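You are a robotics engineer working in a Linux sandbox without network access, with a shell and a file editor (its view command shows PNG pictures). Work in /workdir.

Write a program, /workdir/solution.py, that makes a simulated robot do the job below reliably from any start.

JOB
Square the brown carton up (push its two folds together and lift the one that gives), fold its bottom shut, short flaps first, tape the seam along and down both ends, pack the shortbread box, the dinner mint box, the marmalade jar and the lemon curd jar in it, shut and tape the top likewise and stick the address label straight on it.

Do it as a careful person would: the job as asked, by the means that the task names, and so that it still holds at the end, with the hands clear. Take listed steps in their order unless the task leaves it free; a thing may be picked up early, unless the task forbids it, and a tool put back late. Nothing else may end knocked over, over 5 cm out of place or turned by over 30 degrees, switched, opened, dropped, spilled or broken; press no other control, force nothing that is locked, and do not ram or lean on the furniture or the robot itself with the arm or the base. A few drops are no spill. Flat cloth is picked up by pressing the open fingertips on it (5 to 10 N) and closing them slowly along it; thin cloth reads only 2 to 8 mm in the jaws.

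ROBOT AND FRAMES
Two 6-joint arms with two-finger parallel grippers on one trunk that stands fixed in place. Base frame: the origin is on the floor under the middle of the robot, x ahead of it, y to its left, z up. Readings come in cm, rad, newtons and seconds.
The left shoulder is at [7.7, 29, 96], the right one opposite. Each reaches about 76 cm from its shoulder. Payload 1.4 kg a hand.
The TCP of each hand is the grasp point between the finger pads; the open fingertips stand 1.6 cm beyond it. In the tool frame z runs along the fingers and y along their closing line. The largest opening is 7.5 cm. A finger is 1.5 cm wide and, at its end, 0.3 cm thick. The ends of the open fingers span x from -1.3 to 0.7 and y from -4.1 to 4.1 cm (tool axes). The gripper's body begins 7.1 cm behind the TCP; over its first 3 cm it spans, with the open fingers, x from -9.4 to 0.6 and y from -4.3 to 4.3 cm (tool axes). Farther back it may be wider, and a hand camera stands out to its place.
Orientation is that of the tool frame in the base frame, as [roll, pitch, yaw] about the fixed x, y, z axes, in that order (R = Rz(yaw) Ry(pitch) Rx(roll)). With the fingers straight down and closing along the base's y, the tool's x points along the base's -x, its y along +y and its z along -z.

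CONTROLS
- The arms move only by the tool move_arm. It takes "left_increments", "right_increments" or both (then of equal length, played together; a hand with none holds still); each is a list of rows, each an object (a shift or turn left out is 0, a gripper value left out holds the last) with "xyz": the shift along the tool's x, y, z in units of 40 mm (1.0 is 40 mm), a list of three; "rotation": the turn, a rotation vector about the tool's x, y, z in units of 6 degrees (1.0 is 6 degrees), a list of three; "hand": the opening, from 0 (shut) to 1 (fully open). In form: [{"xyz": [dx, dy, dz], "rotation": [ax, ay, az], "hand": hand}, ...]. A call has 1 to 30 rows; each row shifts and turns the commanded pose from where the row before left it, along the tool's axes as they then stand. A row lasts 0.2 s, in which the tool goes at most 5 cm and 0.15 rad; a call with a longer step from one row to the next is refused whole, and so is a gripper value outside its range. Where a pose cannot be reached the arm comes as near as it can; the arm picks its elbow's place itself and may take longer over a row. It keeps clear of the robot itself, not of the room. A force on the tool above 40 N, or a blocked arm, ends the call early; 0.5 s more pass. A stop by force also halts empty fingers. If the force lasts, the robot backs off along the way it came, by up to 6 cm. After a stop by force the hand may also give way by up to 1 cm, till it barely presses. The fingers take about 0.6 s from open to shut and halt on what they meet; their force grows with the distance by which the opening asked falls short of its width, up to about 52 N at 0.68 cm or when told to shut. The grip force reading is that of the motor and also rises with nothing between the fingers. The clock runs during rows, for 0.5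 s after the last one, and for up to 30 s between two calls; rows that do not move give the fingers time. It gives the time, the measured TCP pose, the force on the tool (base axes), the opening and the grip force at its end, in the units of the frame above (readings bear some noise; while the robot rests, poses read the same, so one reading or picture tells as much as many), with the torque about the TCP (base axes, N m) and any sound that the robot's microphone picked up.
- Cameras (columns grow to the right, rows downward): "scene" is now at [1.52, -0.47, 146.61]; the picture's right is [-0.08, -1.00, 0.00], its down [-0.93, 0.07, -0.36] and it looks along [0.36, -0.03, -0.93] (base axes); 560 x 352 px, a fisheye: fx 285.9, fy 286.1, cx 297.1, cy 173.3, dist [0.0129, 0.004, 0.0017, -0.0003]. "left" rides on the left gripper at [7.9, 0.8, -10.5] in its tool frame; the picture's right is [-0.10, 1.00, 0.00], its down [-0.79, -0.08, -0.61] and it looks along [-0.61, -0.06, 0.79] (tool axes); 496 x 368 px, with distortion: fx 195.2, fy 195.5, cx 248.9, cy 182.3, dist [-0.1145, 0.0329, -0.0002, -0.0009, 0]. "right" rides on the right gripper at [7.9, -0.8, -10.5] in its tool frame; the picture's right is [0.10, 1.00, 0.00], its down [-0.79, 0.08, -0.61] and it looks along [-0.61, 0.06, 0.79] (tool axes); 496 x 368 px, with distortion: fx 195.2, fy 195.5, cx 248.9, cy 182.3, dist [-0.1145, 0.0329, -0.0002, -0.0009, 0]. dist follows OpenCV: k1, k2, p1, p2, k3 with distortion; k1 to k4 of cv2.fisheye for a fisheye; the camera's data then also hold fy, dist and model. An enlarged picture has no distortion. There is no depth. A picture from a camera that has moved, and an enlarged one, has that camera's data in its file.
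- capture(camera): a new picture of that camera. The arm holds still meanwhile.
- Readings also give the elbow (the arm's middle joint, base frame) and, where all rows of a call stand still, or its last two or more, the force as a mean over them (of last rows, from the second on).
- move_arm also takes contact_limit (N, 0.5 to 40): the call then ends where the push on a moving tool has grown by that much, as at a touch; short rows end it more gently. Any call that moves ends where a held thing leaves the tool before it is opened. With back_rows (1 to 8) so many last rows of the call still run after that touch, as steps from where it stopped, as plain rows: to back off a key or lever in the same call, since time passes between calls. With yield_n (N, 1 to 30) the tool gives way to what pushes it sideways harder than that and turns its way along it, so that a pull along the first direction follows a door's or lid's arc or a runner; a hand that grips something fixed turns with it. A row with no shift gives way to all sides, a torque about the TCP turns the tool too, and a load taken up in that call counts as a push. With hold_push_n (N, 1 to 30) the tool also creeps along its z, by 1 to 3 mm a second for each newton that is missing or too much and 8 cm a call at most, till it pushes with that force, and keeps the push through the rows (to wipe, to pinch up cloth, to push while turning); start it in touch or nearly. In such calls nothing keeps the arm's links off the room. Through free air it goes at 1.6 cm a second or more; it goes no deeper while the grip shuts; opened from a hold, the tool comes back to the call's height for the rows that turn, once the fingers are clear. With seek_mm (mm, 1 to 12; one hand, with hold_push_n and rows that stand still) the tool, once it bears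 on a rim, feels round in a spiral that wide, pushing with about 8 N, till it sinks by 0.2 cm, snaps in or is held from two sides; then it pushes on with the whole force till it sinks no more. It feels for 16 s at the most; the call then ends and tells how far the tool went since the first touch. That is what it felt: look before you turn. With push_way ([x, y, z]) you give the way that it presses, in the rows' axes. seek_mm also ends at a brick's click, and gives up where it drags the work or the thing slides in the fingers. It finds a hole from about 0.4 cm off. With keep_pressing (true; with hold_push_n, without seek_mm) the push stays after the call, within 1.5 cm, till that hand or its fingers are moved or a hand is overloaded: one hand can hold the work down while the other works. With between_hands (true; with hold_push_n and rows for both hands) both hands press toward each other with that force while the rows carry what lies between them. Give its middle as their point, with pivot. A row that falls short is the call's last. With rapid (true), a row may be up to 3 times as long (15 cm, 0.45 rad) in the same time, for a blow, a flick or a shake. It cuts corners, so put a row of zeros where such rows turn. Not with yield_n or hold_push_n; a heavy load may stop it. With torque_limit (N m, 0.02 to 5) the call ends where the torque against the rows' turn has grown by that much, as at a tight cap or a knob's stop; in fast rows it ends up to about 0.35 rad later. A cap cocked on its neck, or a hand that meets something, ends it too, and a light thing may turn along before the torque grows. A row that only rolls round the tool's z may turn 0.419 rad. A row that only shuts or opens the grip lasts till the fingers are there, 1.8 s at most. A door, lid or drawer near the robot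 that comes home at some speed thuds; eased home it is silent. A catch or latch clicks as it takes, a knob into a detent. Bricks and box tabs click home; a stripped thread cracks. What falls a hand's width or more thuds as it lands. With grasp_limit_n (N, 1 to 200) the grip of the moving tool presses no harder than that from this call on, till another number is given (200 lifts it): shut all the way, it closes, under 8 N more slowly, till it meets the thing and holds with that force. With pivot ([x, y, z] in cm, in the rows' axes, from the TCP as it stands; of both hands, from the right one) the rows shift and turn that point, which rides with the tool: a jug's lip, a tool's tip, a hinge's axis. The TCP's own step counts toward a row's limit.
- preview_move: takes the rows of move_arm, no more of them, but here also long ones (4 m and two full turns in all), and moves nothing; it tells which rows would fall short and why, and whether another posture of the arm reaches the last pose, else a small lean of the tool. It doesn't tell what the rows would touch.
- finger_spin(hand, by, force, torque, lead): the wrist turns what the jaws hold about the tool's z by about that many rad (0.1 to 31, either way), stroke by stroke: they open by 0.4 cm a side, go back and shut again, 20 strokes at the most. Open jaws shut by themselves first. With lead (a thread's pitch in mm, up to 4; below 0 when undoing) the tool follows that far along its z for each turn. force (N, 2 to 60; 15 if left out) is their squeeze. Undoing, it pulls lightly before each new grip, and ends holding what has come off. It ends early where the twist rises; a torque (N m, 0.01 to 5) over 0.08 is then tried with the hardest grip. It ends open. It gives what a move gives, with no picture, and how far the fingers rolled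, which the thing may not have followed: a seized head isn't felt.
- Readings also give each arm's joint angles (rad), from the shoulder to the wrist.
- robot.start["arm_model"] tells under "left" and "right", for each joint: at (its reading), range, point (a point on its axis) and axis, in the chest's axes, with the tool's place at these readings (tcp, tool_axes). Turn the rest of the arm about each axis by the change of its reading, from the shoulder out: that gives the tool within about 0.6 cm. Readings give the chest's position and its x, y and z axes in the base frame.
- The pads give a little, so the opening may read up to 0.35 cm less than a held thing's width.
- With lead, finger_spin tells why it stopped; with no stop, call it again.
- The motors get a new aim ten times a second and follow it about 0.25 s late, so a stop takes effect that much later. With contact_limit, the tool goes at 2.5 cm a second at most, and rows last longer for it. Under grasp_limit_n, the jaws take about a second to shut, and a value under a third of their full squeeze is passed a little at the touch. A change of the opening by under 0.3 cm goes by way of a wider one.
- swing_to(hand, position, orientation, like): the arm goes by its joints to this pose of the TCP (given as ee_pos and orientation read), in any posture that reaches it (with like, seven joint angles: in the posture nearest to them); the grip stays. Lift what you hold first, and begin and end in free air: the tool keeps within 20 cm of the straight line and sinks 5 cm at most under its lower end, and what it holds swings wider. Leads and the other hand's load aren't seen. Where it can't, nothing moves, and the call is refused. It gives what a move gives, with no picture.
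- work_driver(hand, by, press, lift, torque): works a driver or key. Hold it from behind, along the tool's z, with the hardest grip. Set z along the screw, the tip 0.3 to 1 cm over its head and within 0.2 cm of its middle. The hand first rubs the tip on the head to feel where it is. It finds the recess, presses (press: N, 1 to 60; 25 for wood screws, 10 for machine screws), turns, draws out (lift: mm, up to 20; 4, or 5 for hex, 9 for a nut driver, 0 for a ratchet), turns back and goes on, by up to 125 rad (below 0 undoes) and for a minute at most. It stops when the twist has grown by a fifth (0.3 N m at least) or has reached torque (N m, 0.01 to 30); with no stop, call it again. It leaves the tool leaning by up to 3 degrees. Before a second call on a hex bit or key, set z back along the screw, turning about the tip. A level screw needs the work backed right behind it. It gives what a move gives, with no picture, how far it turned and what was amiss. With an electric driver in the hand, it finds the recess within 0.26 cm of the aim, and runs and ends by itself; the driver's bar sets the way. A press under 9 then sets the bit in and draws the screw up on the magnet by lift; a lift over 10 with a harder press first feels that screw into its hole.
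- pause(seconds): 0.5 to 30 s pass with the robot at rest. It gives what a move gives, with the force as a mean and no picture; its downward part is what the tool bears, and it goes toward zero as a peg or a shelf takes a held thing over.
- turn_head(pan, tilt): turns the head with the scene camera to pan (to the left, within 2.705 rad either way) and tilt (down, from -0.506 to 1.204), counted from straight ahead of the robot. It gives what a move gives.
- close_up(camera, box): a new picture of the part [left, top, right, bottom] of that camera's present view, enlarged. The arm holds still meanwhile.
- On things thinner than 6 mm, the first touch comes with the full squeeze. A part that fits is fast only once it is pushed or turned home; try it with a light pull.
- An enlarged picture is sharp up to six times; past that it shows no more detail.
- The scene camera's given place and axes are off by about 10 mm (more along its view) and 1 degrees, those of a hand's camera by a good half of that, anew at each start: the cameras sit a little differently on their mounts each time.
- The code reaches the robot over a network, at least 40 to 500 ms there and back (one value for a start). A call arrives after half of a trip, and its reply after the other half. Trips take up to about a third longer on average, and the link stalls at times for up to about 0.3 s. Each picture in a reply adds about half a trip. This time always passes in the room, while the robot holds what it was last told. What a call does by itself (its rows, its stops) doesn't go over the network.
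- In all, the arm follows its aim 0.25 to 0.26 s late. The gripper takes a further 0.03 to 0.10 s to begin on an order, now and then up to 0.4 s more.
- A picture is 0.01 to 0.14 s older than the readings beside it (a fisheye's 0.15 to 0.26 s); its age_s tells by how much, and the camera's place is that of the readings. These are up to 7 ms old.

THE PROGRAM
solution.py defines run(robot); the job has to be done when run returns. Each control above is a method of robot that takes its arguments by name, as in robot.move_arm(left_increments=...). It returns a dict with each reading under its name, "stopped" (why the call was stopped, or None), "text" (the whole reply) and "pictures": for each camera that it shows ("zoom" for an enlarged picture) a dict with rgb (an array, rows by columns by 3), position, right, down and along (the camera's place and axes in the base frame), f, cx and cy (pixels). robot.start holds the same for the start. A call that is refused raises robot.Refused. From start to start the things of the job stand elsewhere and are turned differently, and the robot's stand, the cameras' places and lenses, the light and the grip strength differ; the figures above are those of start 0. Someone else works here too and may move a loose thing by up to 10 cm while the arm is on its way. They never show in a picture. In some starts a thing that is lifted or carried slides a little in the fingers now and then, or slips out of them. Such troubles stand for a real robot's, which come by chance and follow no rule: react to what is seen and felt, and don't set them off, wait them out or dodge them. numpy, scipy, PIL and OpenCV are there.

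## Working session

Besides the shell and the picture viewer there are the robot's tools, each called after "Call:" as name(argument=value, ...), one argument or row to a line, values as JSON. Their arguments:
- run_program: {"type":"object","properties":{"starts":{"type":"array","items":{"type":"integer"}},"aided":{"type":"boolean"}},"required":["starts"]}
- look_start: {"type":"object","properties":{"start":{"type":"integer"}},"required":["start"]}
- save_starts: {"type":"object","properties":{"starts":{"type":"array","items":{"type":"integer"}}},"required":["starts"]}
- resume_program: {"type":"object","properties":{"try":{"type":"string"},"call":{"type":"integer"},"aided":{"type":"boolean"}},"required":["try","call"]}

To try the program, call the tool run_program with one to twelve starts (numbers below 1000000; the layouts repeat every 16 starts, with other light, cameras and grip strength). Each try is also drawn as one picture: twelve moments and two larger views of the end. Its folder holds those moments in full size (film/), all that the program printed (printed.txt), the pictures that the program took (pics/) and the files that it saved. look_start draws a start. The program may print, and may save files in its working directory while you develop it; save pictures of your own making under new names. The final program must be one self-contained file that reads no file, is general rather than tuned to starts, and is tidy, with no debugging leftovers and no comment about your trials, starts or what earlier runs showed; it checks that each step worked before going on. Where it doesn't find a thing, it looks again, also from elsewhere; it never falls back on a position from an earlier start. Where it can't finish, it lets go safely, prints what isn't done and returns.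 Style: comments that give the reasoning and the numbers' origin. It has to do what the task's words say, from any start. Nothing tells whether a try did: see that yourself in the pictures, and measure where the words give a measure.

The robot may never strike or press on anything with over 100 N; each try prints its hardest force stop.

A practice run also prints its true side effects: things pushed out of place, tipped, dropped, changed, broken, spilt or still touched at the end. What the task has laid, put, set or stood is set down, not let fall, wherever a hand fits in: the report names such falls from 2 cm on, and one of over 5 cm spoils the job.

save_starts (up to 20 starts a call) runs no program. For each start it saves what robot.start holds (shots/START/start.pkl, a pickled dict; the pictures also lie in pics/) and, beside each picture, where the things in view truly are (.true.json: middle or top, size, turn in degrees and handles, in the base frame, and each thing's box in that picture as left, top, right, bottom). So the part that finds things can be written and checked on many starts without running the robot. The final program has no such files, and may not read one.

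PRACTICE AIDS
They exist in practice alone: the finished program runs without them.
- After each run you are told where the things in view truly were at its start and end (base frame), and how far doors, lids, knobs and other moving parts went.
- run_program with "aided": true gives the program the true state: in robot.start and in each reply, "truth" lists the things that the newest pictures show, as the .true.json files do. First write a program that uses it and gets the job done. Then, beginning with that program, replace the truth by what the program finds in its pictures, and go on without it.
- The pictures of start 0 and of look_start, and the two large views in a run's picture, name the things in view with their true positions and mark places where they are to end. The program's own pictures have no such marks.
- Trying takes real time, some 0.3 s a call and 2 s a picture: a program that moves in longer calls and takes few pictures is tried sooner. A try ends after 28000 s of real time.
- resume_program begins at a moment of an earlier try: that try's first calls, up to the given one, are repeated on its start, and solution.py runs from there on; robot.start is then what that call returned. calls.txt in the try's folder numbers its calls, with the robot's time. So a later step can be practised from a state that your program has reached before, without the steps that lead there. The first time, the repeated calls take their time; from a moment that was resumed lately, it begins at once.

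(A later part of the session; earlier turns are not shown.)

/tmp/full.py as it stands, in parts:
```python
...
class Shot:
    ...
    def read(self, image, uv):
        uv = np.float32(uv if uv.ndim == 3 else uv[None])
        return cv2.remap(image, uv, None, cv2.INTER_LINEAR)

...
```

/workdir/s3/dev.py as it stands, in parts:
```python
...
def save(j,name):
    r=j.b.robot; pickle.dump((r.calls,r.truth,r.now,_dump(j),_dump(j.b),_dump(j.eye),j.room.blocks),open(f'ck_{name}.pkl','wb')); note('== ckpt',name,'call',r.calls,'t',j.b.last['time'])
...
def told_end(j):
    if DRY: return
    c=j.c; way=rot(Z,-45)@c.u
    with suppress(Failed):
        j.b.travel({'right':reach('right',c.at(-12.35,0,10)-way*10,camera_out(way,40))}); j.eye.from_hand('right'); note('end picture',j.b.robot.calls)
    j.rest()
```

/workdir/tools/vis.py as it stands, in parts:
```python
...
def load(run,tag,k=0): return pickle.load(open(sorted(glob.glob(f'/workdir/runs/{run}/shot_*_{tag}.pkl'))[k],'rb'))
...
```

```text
truly, parts that move: brown carton back bottom flap turns from 90 (shut) to 0 (open) degrees: 0 at the start, 0 to 90.3 on the way, 90 at the end; brown carton front bottom flap turns from 90 (shut) to 0 (open) degrees: 0 at the start, 0 to 90.2 on the way, 90 at the end; brown carton left bottom flap turns from 90 (shut) to 0 (open) degrees: 0 at the start, 0 to 138.4 on the way, 89.7 at the end; brown carton back wall turns from 90 (shut) to 0 (open) degrees: 178 at the start, 45 to 178 on the way, 90.9 at the end; brown carton left wall turns from 90 (shut) to 0 (open) degrees: 2 at the start, 2 to 135 on the way, 89.1 at the end; brown carton back top flap turns from 90 (shut) to 0 (open) degrees: 0 at the start, -1.2 to 90.2 on the way, 90 at the end; brown carton front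 top flap turns from 90 (shut) to 0 (open) degrees: 0 at the start, -1 to 90.3 on the way, 90 at the end; brown carton left top flap turns from 90 (shut) to 0 (open) degrees: 0 at the start, 0 to 119.4 on the way, 89.8 at the end
The carton is packed, taped and labelled.

start 52: the program ran to its end; ended at 201 s after 93 calls; force stops 0; side effects: none; picture: runs/081_start52/film.png
truly, at the start (base frame, cm): brown carton middle [29.4, -4.1, 74.2], turned -89.0 degrees; shortbread box middle [37.1, 20.9, 75.8], turned 102.0 degrees; brown carton inside top [24.9, -4.1, 82.8], turned -89.0 degrees; dinner mint box middle [56.4, -5.9, 75.5], turned 73.0 degrees; marmalade jar middle [45.8, 24.8, 77.0], turned -80.0 degrees; lemon curd jar middle [28.7, 21.1, 77.0], turned -16.0 degrees; address label middle [58.9, -28.2, 81.5], turned -85.0 degrees; brown carton left wall middle [29.4, -0.5, 74.9], turned to 2.0 degrees (shut 90.0, open 0.0); brown carton left top flap middle [38.4, -0.5, 74.9], turned to 0.0 degrees (shut 90.0, open 0.0); brown carton left bottom flap middle [20.4, -0.6, 74.9], turned to 0.0 degrees (shut 90.0, open 0.0); brown carton back wall middle [29.6, -21.0, 75.2], turned to 178.0 degrees (shut 90.0, open 0.0); brown carton back top flap middle [38.9, -21.0, 75.2], turned to 0.0 degrees (shut 90.0, open 0.0); brown carton front top flap middle [38.8, -4.0, 74.2], turned to 0.0 degrees (shut 90.0, open 0.0); brown carton back bottom flap middle [20.2, -21.1, 75.2], turned to 0.0 degrees (shut 90.0, open 0.0); brown carton front bottom flap middle [20.0, -4.1, 74.2], turned to 0.0 degrees (shut 90.0, open 0.0); microwave power dial middle [43.0, 41.7, 110.4], turned to 180.0 degrees (shut 0.0, open 180.0)
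truly, at the end (base frame, cm): brown carton middle [38.5, -10.9, 87.6], turned -38.0 degrees; shortbread box middle [37.1, 20.9, 75.8], turned 102.0 degrees; brown carton inside top [43.8, -4.0, 92.1], turned -38.0 degrees; dinner mint box middle [47.9, 14.7, 75.5], turned 14.0 degrees; marmalade jar middle [45.8, 24.8, 77.0], turned -80.0 degrees; lemon curd jar middle [28.7, 21.1, 77.0], turned -16.0 degrees; address label middle [58.9, -28.2, 81.5], turned -85.0 degrees; microwave timer dial middle [43.0, 41.7, 100.7], turned to 0.0 degrees (shut 0.0, open 300.0); microwave power dial middle [43.0, 41.7, 110.4], turned to 180.0 degrees (shut 0.0, open 180.0); microwave door middle [45.8, 64.6, 105.1], turned to 0.0 degrees (shut 0.0, open 100.0); red tape gun middle [36.4, -50.2, 76.9], turned 15.0 degrees; brown carton front bottom flap middle [38.5, -10.8, 97.0], turned to 0.3 degrees (shut 90.0, open 0.0); top sink unit drawer middle [49.6, 64.5, 78.8], slid to 0.0 (shut 0.0, open 47.5); brown carton right bottom flap middle [55.8, -14.4, 96.6], turned to 1.2 degrees (shut 90.0, open 0.0); brown carton front top flap middle [38.5, -10.9, 78.3], turned to -0.6 degrees (shut 90.0, open 0.0); brown carton right wall middle [55.9, -14.5, 87.6], turned to 63.6 degrees (shut 90.0, open 0.0)
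truly, parts that move: brown carton left wall turns from 90 (shut) to 0 (open) degrees: 2 at the start, 2 to 135 on the way, 63.6 at the end; brown carton left top flap turns from 90 (shut) to 0 (open) degrees: 0 at the start, 0 to 2.3 on the way, 0.9 at the end; brown carton left bottom flap turns from 90 (shut) to 0 (open) degrees: 0 at the start, 0 to 1.5 on the way, 0.9 at the end; brown carton back wall turns from 90 (shut) to 0 (open) degrees: 178 at the start, 45 to 178 on the way, 116.4 at the end; brown carton back top flap turns from 90 (shut) to 0 (open) degrees: 0 at the start, 0 to 0 on the way, 0 at the end; brown carton front top flap turns from 90 (shut) to 0 (open) degrees: 0 at the start, -0.6 to 0.5 on the way, -0.6 at the end; brown carton back bottom flap turns from 90 (shut) to 0 (open) degrees: 0 at the start, -3 to 1.7 on the way, -0.8 at the end; brown carton front bottom flap turns from 90 (shut) to 0 (open) degrees: 0 at the start, 0 to 0.3 on the way, 0.3 at the end
Trying again: the arms cannot move the carton to any free place
Trying again: the arms cannot move the carton to any free place
Stopped because the arms cannot move the carton to any free place. Not done: stand it on its top, fold the bottom shut, turn the tape gun round, tape the bottom, turn the carton over, pack the shortbread box, pack the dinner mint box, pack the marmalade jar, pack the lemon curd jar, fold the top shut, tape the top, put the tape gun back, stick the label on

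start 53: the program ran to its end; ended at 1207 s after 511 calls; force stops 0; side effects: none; picture: runs/081_start53/film.png
truly, at the start (base frame, cm): brown carton middle [40.7, -13.1, 74.2], turned -108.0 degrees; shortbread box middle [57.0, 5.1, 75.8], turned -64.0 degrees; brown carton inside top [36.5, -11.7, 82.8], turned -108.0 degrees; dinner mint box middle [59.6, -24.6, 75.5], turned 108.0 degrees; marmalade jar middle [31.9, 11.4, 77.0], turned 9.0 degrees; lemon curd jar middle [45.8, 7.7, 77.0], turned -3.0 degrees; address label middle [58.1, -38.3, 81.5], turned -103.0 degrees; microwave timer dial middle [48.0, 31.6, 100.7], turned to 0.0 degrees (shut 0.0, open 300.0); microwave power dial middle [48.0, 31.6, 110.4], turned to 180.0 degrees (shut 0.0, open 180.0); microwave door middle [50.8, 54.6, 105.1], turned to 0.0 degrees (shut 0.0, open 100.0); brown carton right bottom flap middle [25.8, -29.7, 74.5], turned to -0.0 degrees (shut 90.0, open 0.0); brown carton right wall middle [34.3, -32.6, 74.5], turned to 2.0 degrees (shut 90.0, open 0.0); brown carton back bottom flap middle [26.5, -26.3, 75.2], turned to 0.0 degrees (shut 90.0, open 0.0); red tape gun middle [44.4, -57.5, 76.9], turned -8.0 degrees; brown carton back wall middle [35.4, -29.2, 75.2], turned to 178.0 degrees (shut 90.0, open 0.0); brown carton right top flap middle [42.9, -35.4, 74.5], turned to -0.0 degrees (shut 90.0, open 0.0)
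truly, at the end (base frame, cm): brown carton middle [47.6, -6.7, 79.2], turned -51.0 degrees; dinner mint box middle [39.6, -15.6, 76.1], turned -52.0 degrees; lemon curd jar middle [32.9, -8.7, 77.7], turned 82.0 degrees; address label middle [38.6, -14.7, 84.5], turned 40.0 degrees; microwave timer dial middle [48.0, 31.6, 100.7], turned to 0.0 degrees (shut 0.0, open 300.0); microwave power dial middle [48.0, 31.6, 110.4], turned to 180.0 degrees (shut 0.0, open 180.0); microwave door middle [50.8, 54.6, 105.1], turned to 0.0 degrees (shut 0.0, open 100.0); brown carton back top flap middle [37.6, -15.0, 84.3], turned to 89.8 degrees (shut 90.0, open 0.0); brown carton back wall middle [34.3, -17.7, 79.2], turned to 90.8 degrees (shut 90.0, open 0.0); brown carton right top flap middle [45.9, -18.4, 83.9], turned to 89.8 degrees (shut 90.0, open 0.0); red tape gun middle [44.5, -57.3, 76.9], turned -8.0 degrees; brown carton right wall middle [48.6, -21.7, 79.2], turned to 89.2 degrees (shut 90.0, open 0.0); top sink unit drawer middle [54.6, 54.5, 78.8], slid to 0.0 (shut 0.0, open 47.5); brown carton back bottom flap middle [37.6, -15.0, 74.2], turned to 90.0 degrees (shut 90.0, open 0.0); label feeder middle [60.7, -38.8, 77.7], turned -103.0 degrees; brown carton front top flap middle [44.3, -9.4, 84.3], turned to 90.0 degrees (shut 90.0, open 0.0)
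truly, parts that move: microwave timer dial turns from 0 (shut) to 300 (open) degrees: 0 at the start, 0 to 0 on the way, 0 at the end; microwave power dial turns from 0 (shut) to 180 (open) degrees: 180 at the start, 180 to 180 on the way, 180 at the end; microwave door turns from 0 (shut) to 100 (open) degrees: 0 at the start, 0 to 0 on the way, 0 at the end; brown carton right bottom flap turns from 90 (shut) to 0 (open) degrees: -0 at the start, -0 to 149.8 on the way, 89.7 at the end; brown carton right wall turns from 90 (shut) to 0 (open) degrees: 2 at the start, 2 to 94 on the way, 89.2 at the end; brown carton back bottom flap turns from 90 (shut) to 0 (open) degrees: 0 at the start, -1.5 to 90.3 on the way, 90 at the end; brown carton back wall turns from 90 (shut) to 0 (open) degrees: 178 at the start, 45 to 178 on the way, 90.8 at the end; brown carton right top flap turns from 90 (shut) to 0 (open) degrees: -0 at the start, -0 to 121 on the way, 89.8 at the end
Trying again: the tape does not go down both ends
Trying again: the dinner mint box is not in the hand
Trying again: stopped in row 5 (left hand): the held thing left the tool; the commanded pose is now the measured one
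Trying again: stopped in row 5 (right hand): the held thing left the tool; the commanded pose is now the measured one
The carton is packed, taped and labelled.

start 59: the program ran to its end; ended at 850 s after 364 calls; force stops 0; side effects: none; picture: runs/081_start59/film.png
truly, at the start (base frame, cm): brown carton middle [34.1, -9.7, 74.2], turned -94.0 degrees; shortbread box middle [25.5, 15.2, 75.8], turned 85.0 degrees; brown carton inside top [29.6, -9.4, 82.8], turned -94.0 degrees; dinner mint box middle [55.0, -18.7, 75.5], turned -160.0 degrees; marmalade jar middle [50.3, 8.7, 77.0], turned -68.0 degrees; lemon curd jar middle [38.4, 19.2, 77.0], turned 102.0 degrees; address label middle [61.2, -34.6, 81.5], turned -88.0 degrees; brown carton back wall middle [33.0, -26.6, 75.2], turned to 178.0 degrees (shut 90.0, open 0.0); brown carton back bottom flap middle [23.6, -26.0, 75.2], turned to 0.0 degrees (shut 90.0, open 0.0); brown carton back top flap middle [42.3, -27.3, 75.2], turned to 0.0 degrees (shut 90.0, open 0.0); brown carton left wall middle [34.3, -6.2, 74.9], turned to 2.0 degrees (shut 90.0, open 0.0); brown carton left bottom flap middle [25.4, -5.6, 74.9], turned to 0.0 degrees (shut 90.0, open 0.0); brown carton front bottom flap middle [24.7, -9.1, 74.2], turned to 0.0 degrees (shut 90.0, open 0.0); brown carton front top flap middle [43.5, -10.3, 74.2], turned to 0.0 degrees (shut 90.0, open 0.0); brown carton left top flap middle [43.3, -6.8, 74.9], turned to 0.0 degrees (shut 90.0, open 0.0); microwave timer dial middle [48.0, 36.6, 100.7], turned to 0.0 degrees (shut 0.0, open 300.0)
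truly, at the end (base frame, cm): brown carton middle [44.9, -15.6, 79.2], turned -60.0 degrees; marmalade jar middle [45.1, -26.1, 77.7], turned -102.0 degrees; lemon curd jar middle [38.9, -30.1, 77.7], turned 61.0 degrees; address label middle [34.8, -22.3, 84.5], turned 30.0 degrees; microwave timer dial middle [48.0, 36.6, 100.7], turned to 0.0 degrees (shut 0.0, open 300.0); microwave power dial middle [48.0, 36.6, 110.4], turned to 180.0 degrees (shut 0.0, open 180.0); brown carton right top flap middle [41.4, -26.8, 83.9], turned to 89.8 degrees (shut 90.0, open 0.0); brown carton back top flap middle [33.7, -22.3, 84.3], turned to 89.9 degrees (shut 90.0, open 0.0); microwave door middle [50.8, 59.6, 105.1], turned to 0.0 degrees (shut 0.0, open 100.0); brown carton back wall middle [30.0, -24.4, 79.2], turned to 90.3 degrees (shut 90.0, open 0.0); brown carton right wall middle [43.6, -30.6, 79.2], turned to 89.7 degrees (shut 90.0, open 0.0); brown carton front top flap middle [41.2, -17.8, 84.3], turned to 90.1 degrees (shut 90.0, open 0.0); red tape gun middle [44.0, -53.6, 76.9], turned -3.0 degrees; brown carton left top flap middle [33.5, -13.2, 83.9], turned to 89.8 degrees (shut 90.0, open 0.0); top sink unit drawer middle [54.6, 59.5, 78.8], slid to 0.0 (shut 0.0, open 47.5); brown carton left wall middle [31.3, -9.5, 79.2], turned to 89.7 degrees (shut 90.0, open 0.0)
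truly, parts that move: brown carton back wall turns from 90 (shut) to 0 (open) degrees: 178 at the start, 45 to 178 on the way, 90.3 at the end; brown carton back bottom flap turns from 90 (shut) to 0 (open) degrees: 0 at the start, 0 to 90.3 on the way, 90 at the end; brown carton back top flap turns from 90 (shut) to 0 (open) degrees: 0 at the start, -1.2 to 90 on the way, 89.9 at the end; brown carton left wall turns from 90 (shut) to 0 (open) degrees: 2 at the start, 2 to 135 on the way, 89.7 at the end; brown carton left bottom flap turns from 90 (shut) to 0 (open) degrees: 0 at the start, 0 to 142.8 on the way, 89.7 at the end; brown carton front bottom flap turns from 90 (shut) to 0 (open) degrees: 0 at the start, 0 to 90.1 on the way, 90 at the end; brown carton front top flap turns from 90 (shut) to 0 (open) degrees: 0 at the start, -1 to 90.3 on the way, 90.1 at the end; brown carton left top flap turns from 90 (shut) to 0 (open) degrees: 0 at the start, 0 to 124.3 on the way, 89.8 at the end
The carton is packed, taped and labelled.

start 61: the program ran to its end; ended at 947 s after 458 calls; force stops 0; side effects: none; picture: runs/081_start61/film.png
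truly, at the start (base frame, cm): brown carton middle [42.5, -5.0, 74.2], turned -90.0 degrees; shortbread box middle [48.6, 15.2, 75.8], turned 42.0 degrees; brown carton inside top [38.0, -5.0, 82.8], turned -90.0 degrees; dinner mint box middle [65.8, -5.0, 75.5], turned -11.0 degrees; marmalade jar middle [62.7, 18.8, 77.0], turned 77.0 degrees; lemon curd jar middle [41.0, 27.8, 77.0], turned -74.0 degrees; address label middle [63.5, -28.5, 81.5], turned -90.0 degrees; brown carton back bottom flap middle [33.1, -22.0, 75.2], turned to 0.0 degrees (shut 90.0, open 0.0); microwave timer dial middle [53.0, 41.7, 100.7], turned to 0.0 degrees (shut 0.0, open 300.0); brown carton front bottom flap middle [33.1, -5.0, 74.2], turned to 0.0 degrees (shut 90.0, open 0.0); brown carton back wall middle [42.5, -22.0, 75.2], turned to 178.0 degrees (shut 90.0, open 0.0); brown carton left bottom flap middle [33.5, -1.5, 74.9], turned to 0.0 degrees (shut 90.0, open 0.0); microwave power dial middle [53.0, 41.7, 110.4], turned to 180.0 degrees (shut 0.0, open 180.0); brown carton left wall middle [42.5, -1.5, 74.9], turned to 2.0 degrees (shut 90.0, open 0.0); brown carton back top flap middle [51.9, -22.0, 75.2], turned to 0.0 degrees (shut 90.0, open 0.0); microwave door middle [55.8, 64.6, 105.1], turned to 0.0 degrees (shut 0.0, open 100.0)
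truly, at the end (base frame, cm): brown carton middle [49.7, 4.3, 79.2], turned -40.0 degrees; brown carton inside top [44.1, -2.4, 74.8], turned -40.0 degrees; lemon curd jar middle [35.8, -0.5, 77.7], turned 4.0 degrees; address label middle [42.4, -5.6, 84.5], turned 50.0 degrees; microwave timer dial middle [53.0, 41.7, 100.7], turned to 0.0 degrees (shut 0.0, open 300.0); microwave power dial middle [53.0, 41.7, 110.4], turned to 180.0 degrees (shut 0.0, open 180.0); red tape gun middle [46.3, -46.4, 76.9], turned 10.0 degrees; microwave door middle [55.8, 64.6, 105.1], turned to 0.0 degrees (shut 0.0, open 100.0); brown carton back wall middle [38.8, -9.2, 79.2], turned to 90.9 degrees (shut 90.0, open 0.0); brown carton back top flap middle [41.5, -5.9, 84.3], turned to 89.9 degrees (shut 90.0, open 0.0); top sink unit drawer middle [59.6, 64.5, 78.8], slid to 0.0 (shut 0.0, open 47.5); brown carton right top flap middle [50.2, -7.6, 83.9], turned to 89.8 degrees (shut 90.0, open 0.0); brown carton left wall middle [34.8, 5.3, 79.2], turned to 89.1 degrees (shut 90.0, open 0.0); brown carton left top flap middle [38.2, 2.6, 83.9], turned to 89.8 degrees (shut 90.0, open 0.0)
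truly, parts that move: brown carton back bottom flap turns from 90 (shut) to 0 (open) degrees: 0 at the start, -1.4 to 90.3 on the way, 90 at the end; microwave timer dial turns from 0 (shut) to 300 (open) degrees: 0 at the start, 0 to 0 on the way, 0 at the end; brown carton front bottom flap turns from 90 (shut) to 0 (open) degrees: 0 at the start, -0.8 to 90.1 on the way, 90 at the end; brown carton back wall turns from 90 (shut) to 0 (open) degrees: 178 at the start, 45 to 178 on the way, 90.9 at the end; brown carton left bottom flap turns from 90 (shut) to 0 (open) degrees: 0 at the start, 0 to 139 on the way, 89.7 at the end; microwave power dial turns from 0 (shut) to 180 (open) degrees: 180 at the start, 180 to 180 on the way, 180 at the end; brown carton left wall turns from 90 (shut) to 0 (open) degrees: 2 at the start, 2 to 135 on the way, 89.1 at the end; brown carton back top flap turns from 90 (shut) to 0 (open) degrees: 0 at the start, 0 to 90.1 on the way, 89.9 at the end
Trying again: the fold did not give
The carton is packed, taped and labelled.

start 63: the program ran to its end; ended at 836 s after 394 calls; force stops 0; side effects: none; picture: runs/081_start63/film.png
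truly, at the start (base frame, cm): shortbread box middle [30.9, 7.8, 75.8], turned 163.0 degrees; brown carton inside top [38.7, -12.4, 82.8], turned -98.0 degrees; dinner mint box middle [61.8, 6.4, 75.5], turned -114.0 degrees; marmalade jar middle [57.8, 18.1, 77.0], turned -30.0 degrees; lemon curd jar middle [30.5, 21.3, 77.0], turned 126.0 degrees; address label middle [64.2, -31.6, 81.5], turned -92.0 degrees; brown carton back bottom flap middle [31.4, -28.5, 75.2], turned to 0.0 degrees (shut 90.0, open 0.0); brown carton back wall middle [40.7, -29.8, 75.2], turned to 178.0 degrees (shut 90.0, open 0.0); brown carton front bottom flap middle [33.8, -11.7, 74.2], turned to 0.0 degrees (shut 90.0, open 0.0); brown carton left bottom flap middle [34.7, -8.3, 74.9], turned to 0.0 degrees (shut 90.0, open 0.0); brown carton left wall middle [43.6, -9.5, 74.9], turned to 2.0 degrees (shut 90.0, open 0.0); brown carton back top flap middle [50.0, -31.2, 75.2], turned to 0.0 degrees (shut 90.0, open 0.0); microwave timer dial middle [48.0, 36.6, 100.7], turned to 0.0 degrees (shut 0.0, open 300.0); brown carton front top flap middle [52.4, -14.3, 74.2], turned to 0.0 degrees (shut 90.0, open 0.0); brown carton left top flap middle [52.5, -10.8, 74.9], turned to 0.0 degrees (shut 90.0, open 0.0); microwave power dial middle [48.0, 36.6, 110.4], turned to 180.0 degrees (shut 0.0, open 180.0)
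truly, at the end (base frame, cm): brown carton middle [47.4, -13.2, 79.2], turned -56.0 degrees; marmalade jar middle [38.7, -9.1, 77.7], turned 42.0 degrees; lemon curd jar middle [32.6, -13.6, 77.7], turned -175.0 degrees; address label middle [37.6, -20.4, 84.5], turned 35.0 degrees; microwave timer dial middle [48.0, 36.6, 100.7], turned to 0.0 degrees (shut 0.0, open 300.0); microwave power dial middle [48.0, 36.6, 110.4], turned to 180.0 degrees (shut 0.0, open 180.0); microwave door middle [50.8, 59.6, 105.1], turned to 0.0 degrees (shut 0.0, open 100.0); brown carton back top flap middle [36.7, -20.7, 84.3], turned to 89.9 degrees (shut 90.0, open 0.0); brown carton right top flap middle [44.7, -24.7, 83.9], turned to 89.7 degrees (shut 90.0, open 0.0); brown carton back wall middle [33.2, -23.1, 79.2], turned to 90.7 degrees (shut 90.0, open 0.0); red tape gun middle [42.2, -54.6, 76.9], turned 2.0 degrees; brown carton right wall middle [47.1, -28.2, 79.2], turned to 89.3 degrees (shut 90.0, open 0.0); brown carton front top flap middle [43.9, -15.6, 84.3], turned to 89.9 degrees (shut 90.0, open 0.0); brown carton back bottom flap middle [36.7, -20.7, 74.2], turned to 90.0 degrees (shut 90.0, open 0.0); brown carton left top flap middle [35.9, -11.6, 83.9], turned to 89.7 degrees (shut 90.0, open 0.0); top sink unit drawer middle [54.6, 59.5, 78.8], slid to 0.0 (shut 0.0, open 47.5)
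truly, parts that move: brown carton back bottom flap turns from 90 (shut) to 0 (open) degrees: 0 at the start, 0 to 90.3 on the way, 90 at the end; brown carton back wall turns from 90 (shut) to 0 (open) degrees: 178 at the start, 45 to 178 on the way, 90.7 at the end; brown carton front bottom flap turns from 90 (shut) to 0 (open) degrees: 0 at the start, 0 to 90.2 on the way, 90 at the end; brown carton left bottom flap turns from 90 (shut) to 0 (open) degrees: 0 at the start, 0 to 148.7 on the way, 89.7 at the end; brown carton left wall turns from 90 (shut) to 0 (open) degrees: 2 at the start, 2 to 135 on the way, 89.3 at the end; brown carton back top flap turns from 90 (shut) to 0 (open) degrees: 0 at the start, -0.2 to 90 on the way, 89.9 at the end; microwave timer dial turns from 0 (shut) to 300 (open) degrees: 0 at the start, 0 to 0 on the way, 0 at the end; brown carton front top flap turns from 90 (shut) to 0 (open) degrees: 0 at the start, -0.6 to 90 on the way, 89.9 at the end
Trying again: stopped in row 5 (right hand): the held thing left the tool; the commanded pose is now the measured one
The carton is packed, taped and labelled.

start 58: the program ran to its end; ended at 816 s after 352 calls; force stops 0; side effects: none; picture: runs/081_start58/film.png
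truly, at the start (base frame, cm): brown carton middle [42.5, -12.5, 74.2], turned -98.0 degrees; shortbread box middle [28.6, 17.6, 75.8], turned 97.0 degrees; brown carton inside top [38.1, -11.9, 82.8], turned -98.0 degrees; dinner mint box middle [42.0, 9.6, 75.5], turned 129.0 degrees; marmalade jar middle [54.5, 21.1, 77.0], turned -25.0 degrees; lemon curd jar middle [53.0, 10.5, 77.0], turned -72.0 degrees; address label middle [64.0, -31.9, 81.5], turned -90.0 degrees; brown carton left bottom flap middle [34.0, -7.8, 74.9], turned to 0.0 degrees (shut 90.0, open 0.0); brown carton front bottom flap middle [33.2, -11.2, 74.2], turned to 0.0 degrees (shut 90.0, open 0.0); brown carton left wall middle [42.9, -9.0, 74.9], turned to 2.0 degrees (shut 90.0, open 0.0); microwave timer dial middle [53.0, 36.6, 100.7], turned to 0.0 degrees (shut 0.0, open 300.0); brown carton back bottom flap middle [30.9, -28.0, 75.2], turned to 0.0 degrees (shut 90.0, open 0.0); microwave power dial middle [53.0, 36.6, 110.4], turned to 180.0 degrees (shut 0.0, open 180.0); brown carton back wall middle [40.2, -29.3, 75.2], turned to 178.0 degrees (shut 90.0, open 0.0); brown carton left top flap middle [51.9, -10.2, 74.9], turned to 0.0 degrees (shut 90.0, open 0.0); brown carton front top flap middle [51.8, -13.8, 74.2], turned to 0.0 degrees (shut 90.0, open 0.0)
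truly, at the end (base frame, cm): brown carton middle [50.2, 1.6, 79.2], turned -42.0 degrees; marmalade jar middle [53.2, -6.9, 77.7], turned -54.0 degrees; lemon curd jar middle [48.3, -12.5, 77.7], turned -89.0 degrees; address label middle [42.6, -7.9, 84.5], turned 49.0 degrees; microwave timer dial middle [53.0, 36.6, 100.7], turned to 0.0 degrees (shut 0.0, open 300.0); microwave power dial middle [53.0, 36.6, 110.4], turned to 180.0 degrees (shut 0.0, open 180.0); microwave door middle [55.8, 59.6, 105.1], turned to 0.0 degrees (shut 0.0, open 100.0); red tape gun middle [51.5, -53.9, 76.9], turned 2.0 degrees; brown carton back wall middle [38.7, -11.4, 79.2], turned to 90.4 degrees (shut 90.0, open 0.0); brown carton back top flap middle [41.6, -8.2, 84.3], turned to 90.1 degrees (shut 90.0, open 0.0); top sink unit drawer middle [59.6, 59.5, 78.8], slid to 0.0 (shut 0.0, open 47.5); brown carton right top flap middle [50.3, -10.2, 83.9], turned to 89.8 degrees (shut 90.0, open 0.0); brown carton right wall middle [53.5, -13.0, 79.2], turned to 89.6 degrees (shut 90.0, open 0.0)
truly, parts that move: brown carton left bottom flap turns from 90 (shut) to 0 (open) degrees: 0 at the start, 0 to 146.4 on the way, 89.7 at the end; brown carton front bottom flap turns from 90 (shut) to 0 (open) degrees: 0 at the start, 0 to 90.3 on the way, 90 at the end; brown carton left wall turns from 90 (shut) to 0 (open) degrees: 2 at the start, 2 to 135 on the way, 89.6 at the end; microwave timer dial turns from 0 (shut) to 300 (open) degrees: 0 at the start, 0 to 0 on the way, 0 at the end; brown carton back bottom flap turns from 90 (shut) to 0 (open) degrees: 0 at the start, 0 to 90.3 on the way, 90 at the end; microwave power dial turns from 0 (shut) to 180 (open) degrees: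 180 at the start, 180 to 180 on the way, 180 at the end; brown carton back wall turns from 90 (shut) to 0 (open) degrees: 178 at the start, 45 to 178 on the way, 90.4 at the end; brown carton left top flap turns from 90 (shut) to 0 (open) degrees: 0 at the start, 0 to 126.5 on the way, 89.8 at the end
The carton is packed, taped and labelled.
```

```bash
cd /workdir; sed -n '/ckpt 1 /,$p' runs/081_start52/log.txt | cut -c1-200 | head -40; for r in runs/081_start*; do echo "${r:9}: $(grep -a '^tape\|rip, snap, rip\|end picture' $r/log.txt | sed 's/  heard //;s/end picture/P/;s/True/T/g' | tr '\n' ';' | cut -c1-300)"; done
python3 - <<'E'
import glob,re,pickle
from PIL import Image,ImageDraw
ims=[]
for r in sorted(glob.glob('/workdir/runs/081_start*')):
    for n in re.findall(r'end picture (\d+)',open(r+'/log.txt',errors='ignore').read()):
        im=Image.fromarray(pickle.load(open(f'{r}/shot_{int(n):03d}_hand.pkl','rb'))[0]['rgb']).crop((110,0,390,230)).rotate(180).resize((250,205)); ImageDraw.Draw(im).text((2,2),r[-2:]+':'+n,fill=(255,255,0)); ims.append(im)
o=Image.new('RGB',(250*6,205*((len(ims)+5)//6)))
for i,m in enumerate(ims): o.paste(m,(i%6*250,i//6*205))
o.save('/workdir/tmp/v.png')
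E
```

```text
== ckpt 1 call 62 t 91.9
carry [38.  -8.  87.6] 87 0.09 [7.5, 0]
  approach 0.92 0.31
clamped [array([-0.3, 12.1,  0.6]), array([  0.4, -12.7,   0.3])] | C[29.7, -13.5, 74.2] y-88.0 t0 wall 87 bot 0 0 nan -1 top 1 -0 nan 0
carried [array([ 0.5, 10.5,  4. ]), array([-0.6, -9.8,  4.6])] | C[31.2, -5.7, 88.0] y-67.0 t89 wall 49 bot 1 1 0 -1 top 1 -0 nan nan
  see#68 0.90 [39.3 -8.3 87.3] 112 n1 a59 [1, 1, -1, 1] | err [-0.1  0.2 -0.3] 1 a59 [1, 1, -1, 1] res 0.0
carry [38.  -8.  87.3] 90 0.18 [7.5, 0]
  approach 0.9 0.04
clamped [array([-5.7,  9.1,  2. ]), array([ 4.5, -7.9,  0.9])] | C[37.3, -9.2, 88.1] y-38.0 t89 wall 59 bot 1 1 0 nan top 1 -0 -1 nan
carried [array([-2.6, 10.7,  1.2]), array([ 0.9, -9.3,  1.2])] | C[38.5, -10.9, 87.6] y-38.0 t90 wall 64 bot 1 1 0 nan top 1 -0 -1 nan
  see#74 0.94 [46.3 -7.  87.3] 143 n1 a63 [-1, 1, -1, 1] | err [-0.   0.  -0.3] 0 a64 [1, 1, -1, 0] res 0.0
AGAIN stand_up the arms cannot move the carton to any free place
  see#78 0.96 [46.3 -7.  87.3] 143 n1 a63 [-1, 2, -1, 0] | err [ 0.1  0.1 -0.3] 0 a64 [-1, 1, -1, 0] res 0.0
AGAIN stand_up the arms cannot move the carton to any free place
  see#86 0.97 [46.3 -7.  87.3] 143 n1 a64 [-1, 2, 0, 0] | err [ 0.1  0.1 -0.3] 0 a64 [-1, 1, 0, 0] res 0.0
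FAILED the arms cannot move the carton to any free place
start51: tape 1.0 1.0 T T;P 150;tape 1.0 1.0 T T;P 329;
start52: 
start53: tape 0.96 0.33 T T;P 164;tape 1.0 1.0 T T;P 221;tape 1.0 1.0 T T;P 462;
start56: tape 1.0 1.0 T T;P 167;312 rip, snap, rip, snap, rip, snap, rip;328 snap, rip, snap, rip, snap;tape 1.0 1.0 T T;P 343;
start57: tape 1.0 1.0 T T;P 197;tape 1.0 1.0 T T;P 364;tape 1.0 1.0 T T;P 417;
start58: tape 1.0 1.0 T T;P 161;279 rip, snap, rip;tape 1.0 1.0 T T;P 310;
start59: tape 1.0 1.0 T T;P 164;tape 1.0 1.0 T T;P 322;
start60: tape 1.0 1.0 T T;P 258;tape 1.0 1.0 T T;P 459;
start61: tape 1.0 1.0 T T;P 206;tape 1.0 1.0 T T;P 416;
start63: tape 1.0 1.0 T T;P 157;tape 1.0 1.0 T T;P 352;
start64: tape 1.0 1.0 T T;P 192;tape 1.0 1.0 T T;P 414;
start65: tape 1.0 1.0 T T;P 187;tape 0.96 1.0 T T;P 353;
```

View /workdir/tmp/v.png

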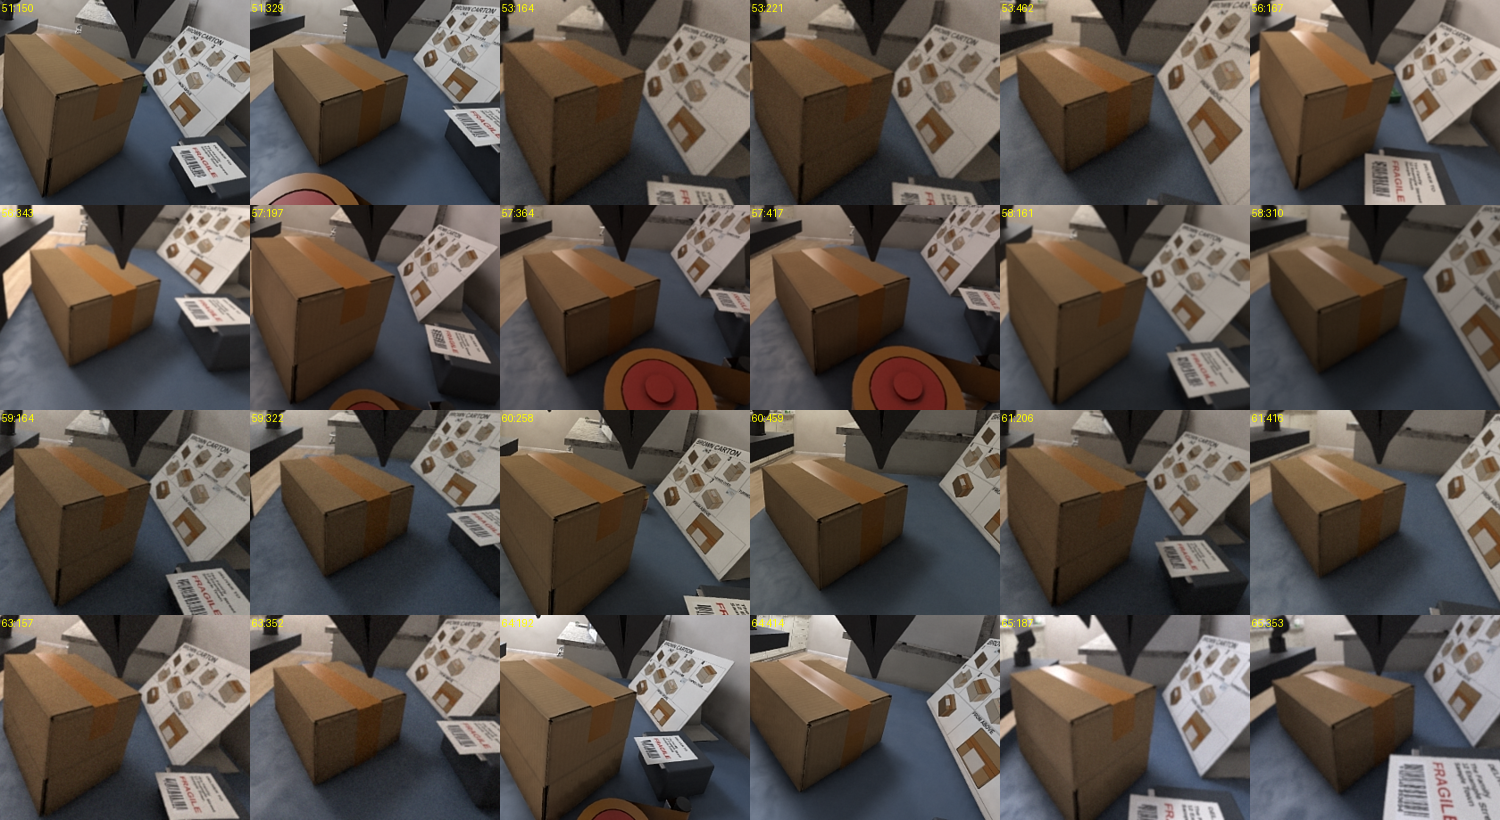

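```bash
cd /workdir; cat > tmp/fr.py <<'E'
import glob,re
for r in sorted(glob.glob('/workdir/runs/07[147]_start*')+glob.glob('/workdir/runs/08[01]_start*'),key=lambda r:(int(r.split('start')[1])%16,r)):
    L=open(r+'/log.txt',errors='ignore').read()
    if 'ckpt 1 ' not in L: continue
    s=re.findall(r'see#\d+ \S+ \[\s*(\S+)\s+(\S+)\s+\S+\s*\] (\d+) n0 a(\d+)',L[:L.index('ckpt 1 ')])[-1]
    L=L[L.index('ckpt 1 '):]; L=L[:L.index('ckpt 2 ')] if 'ckpt 2 ' in L else L
    o=[]
    for m in re.finditer(r'carry \[\s*(\S+)\s+(\S+)\s+(\S+)\s*\] (\d+) (\S+) (\[.*\])\n(?:.*\n)*?carried .* (t\d+) wall (\S+).*\n(?:.*\n)*?.*see#.* n(\S+) a(\d+)',L):
        o.append(f"({m[1]},{m[2]}){m[5]}{m[6].replace('7.5','T').replace('0','p').replace(', ','')} {m[7]} w{m[8]}>{m[10]}")
    print(int(r.split('start')[1])%16,r[15:17]+r[-2:],','.join(s),' | '.join(o).replace('.,',',').replace('.)',')'))
E
python3 tmp/fr.py
```

```text
0 7116 47.3,-8.5,88,91 (40,-8)0.16[Tp] t90 w111>100 | (40,-8)0.14[Tp] t90 w96>96
0 7732 47.6,-9.1,87,91 (40,-8)0.14[Tp] t89 w102>100 | (40,-8)0.2[TT] t90 w89>89
0 8048 47.6,-8.5,87,91 (40,-8)0.15[Tp] t70 w123>97
0 8164 47.6,-9.1,87,87 (40,-8)0.14[Tp] t68 w125>98
1 7117 31.2,-10.7,96,92 (34,0)0.09[pT] t16 w50>70 | (34,0)0.11[pT] t90 w57>60 | (36,-8)0.18[pT] t90 w61>61 | (36,-8)0.18[pT] t90 w60>60 | (36,-8)0.18[pT] t90 w58>59 | (36,-8)0.18[pT] t90 w59>59 | (36,-8)0.18[pT] t90 w59>59 | (38,-8)0.18[pT] t90 w62>62 | (38,-8)0.17[pT] t90 w67>66 | (38,-8)0.16[pT] t90 w58>59 | (38,-8)0.18[pT] t90 w60>60 | (38,-8)0.17[pT] t90 w66>65 | (38,-8)0.16[pT] t90 w55>60 | (38,-8)0.18[pT] t90 w60>60 | (38,-8)0.17[pT] t90 w66>65 | (38,-8)0.16[pT] t90 w55>59 | (38,-8)0.17[pT] t90 w54>60 | (38,-8)0.18[pT] t90 w65>64 | (38,-8)0.16[pT] t90 w54>60
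1 7417 31.1,-12.2,96,92 (36,-0)0.11[pT] t0 w84>82
1 7717 31.3,-13.3,96,93 (36,0)0.12[pT] t0 w88>86
1 8033 31.5,-14.,97,93 (34,-8)0.14[pT] t63 w60>109
1 8049 31.4,-12.8,97,91 (34,-8)0.14[pT] t0 w74>58 | (34,-14)0.13[pT] t21 w51>90 | (36,-6)0.13[Tp] t0 w69>47 | (38,0)0.1[pT] t5 w62>71 | (34,-8)0.12[pT] t89 w83>85
1 8165 31.5,-13.7,96,92 (36,0)0.12[pT] t0 w90>87
2 7418 32.2,-22.1,83,93 (42,-18)0.13[Tp] t90 w89>89
2 8034 32.4,-21.2,83,92 (32,-6)0.13[TT] t88 w95>94
3 7419 41.3,-18.,78,88 (38,-8)0.16[Tp] t90 w57>60 | (38,-8)0.18[Tp] t90 w85>86
3 8035 41.3,-17.6,78,88 (38,-8)0.16[pT] t88 w91>92
3 8151 41.2,-17.9,78,88 (38,-8)0.16[pT] t88 w89>90
4 7736 29.5,-13.9,89,90 (40,-8)0.09[Tp] t67 w64>68 | (38,-8)0.18[Tp] t90 w92>93
4 8020 29.6,-13.7,88,91 (32,-4)0.12[pT] t89 w92>93
4 8152 29.5,-13.3,89,91 (38,-8)0.09[Tp] t89 w49>59 | (38,-8)0.18[Tp] t90 w64>63
5 7121 36.5,-22.1,70,91 (38,-10)0.12[Tp] t90 w92>92
5 7737 37.6,-22.8,72,93 (32,-8)0.15[pT] t89 w90>89
5 8153 37.4,-22.9,71,90 (38,-10)0.13[Tp] t90 w94>93
6 7122 42.6,-9.6,90,90 
6 7422 42.4,-10.,90,91 
6 8038 42.8,-9.8,89,91 (38,-8)0.12[Tp] t90 w93>93
7 7423 38.5,-19.8,71,91 (38,-8)0.16[Tp] t90 w65>60 | (38,-8)0.18[TT] t90 w97>97
7 8039 38.5,-20.,72,90 (38,-8)0.16[TT] t89 w93>93
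8 7424 33.6,-25.6,81,90 (42,-6)0.14[Tp] t90 w80>81 | (38,-8)0.2[TT] t89 w95>96
8 8040 33.7,-26.5,82,91 (38,-10)0.14[Tp] t90 w87>90
8 8156 33.8,-25.5,81,90 (38,-10)0.14[Tp] t67 w125>100 | (38,-8)0.2[TT] t90 w95>94
9 7425 49.1,-11.9,97,90 (40,-8)0.15[Tp] t90 w84>85
9 8041 49.1,-11.8,96,90 (40,-8)0.14[Tp] t91 w92>92
9 8157 49.,-11.3,97,89 (40,-8)0.13[TT] t88 w95>94
10 7726 40.8,-22.7,79,90 (38,-8)0.17[pT] t88 w96>95
10 8158 40.8,-22.3,79,91 (38,-8)0.17[pT] t88 w95>93
11 7727 32.7,-20.3,87,91 (40,-8)0.11[Tp] t90 w83>84
11 8159 32.6,-19.3,86,90 (34,-8)0.12[TT] t89 w89>92
12 7412 46.2,-28.3,74,93 (40,-12)0.17[Tp] t90 w91>92
12 7728 46.3,-27.3,73,93 (40,-12)0.17[TT] t89 w89>92
12 8044 45.8,-28.5,71,93 (40,-12)0.12[TT] t90 w92>92
12 8160 46.4,-26.8,74,92 (40,-12)0.13[TT] t99 w92>91
13 7113 41.7,-14.6,86,92 (38,-8)0.15[Tp] t90 w59>60 | (38,-8)0.18[Tp] t90 w94>94
13 7729 41.7,-14.5,88,90 (38,-8)0.12[Tp] t91 w80>83
13 8161 41.7,-14.6,87,91 (38,-8)0.14[TT] t89 w86>88
14 7114 42.1,-12.4,90,91 (40,-8)0.14[Tp] t90 w65>60 | (40,-8)0.18[Tp] t90 w93>93
14 8046 42.2,-12.6,90,91 (40,-8)0.18[pT] t89 w87>89
15 7115 41.8,-23.1,83,94 (38,-12)0.16[Tp] t90 w87>86
15 7731 41.6,-23.1,82,92 (38,-12)0.15[Tp] t90 w95>97
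15 8163 41.6,-23.2,82,93 (38,-12)0.13[Tp] t77 w122>100 | (38,-12)0.2[TT] t90 w89>90
```

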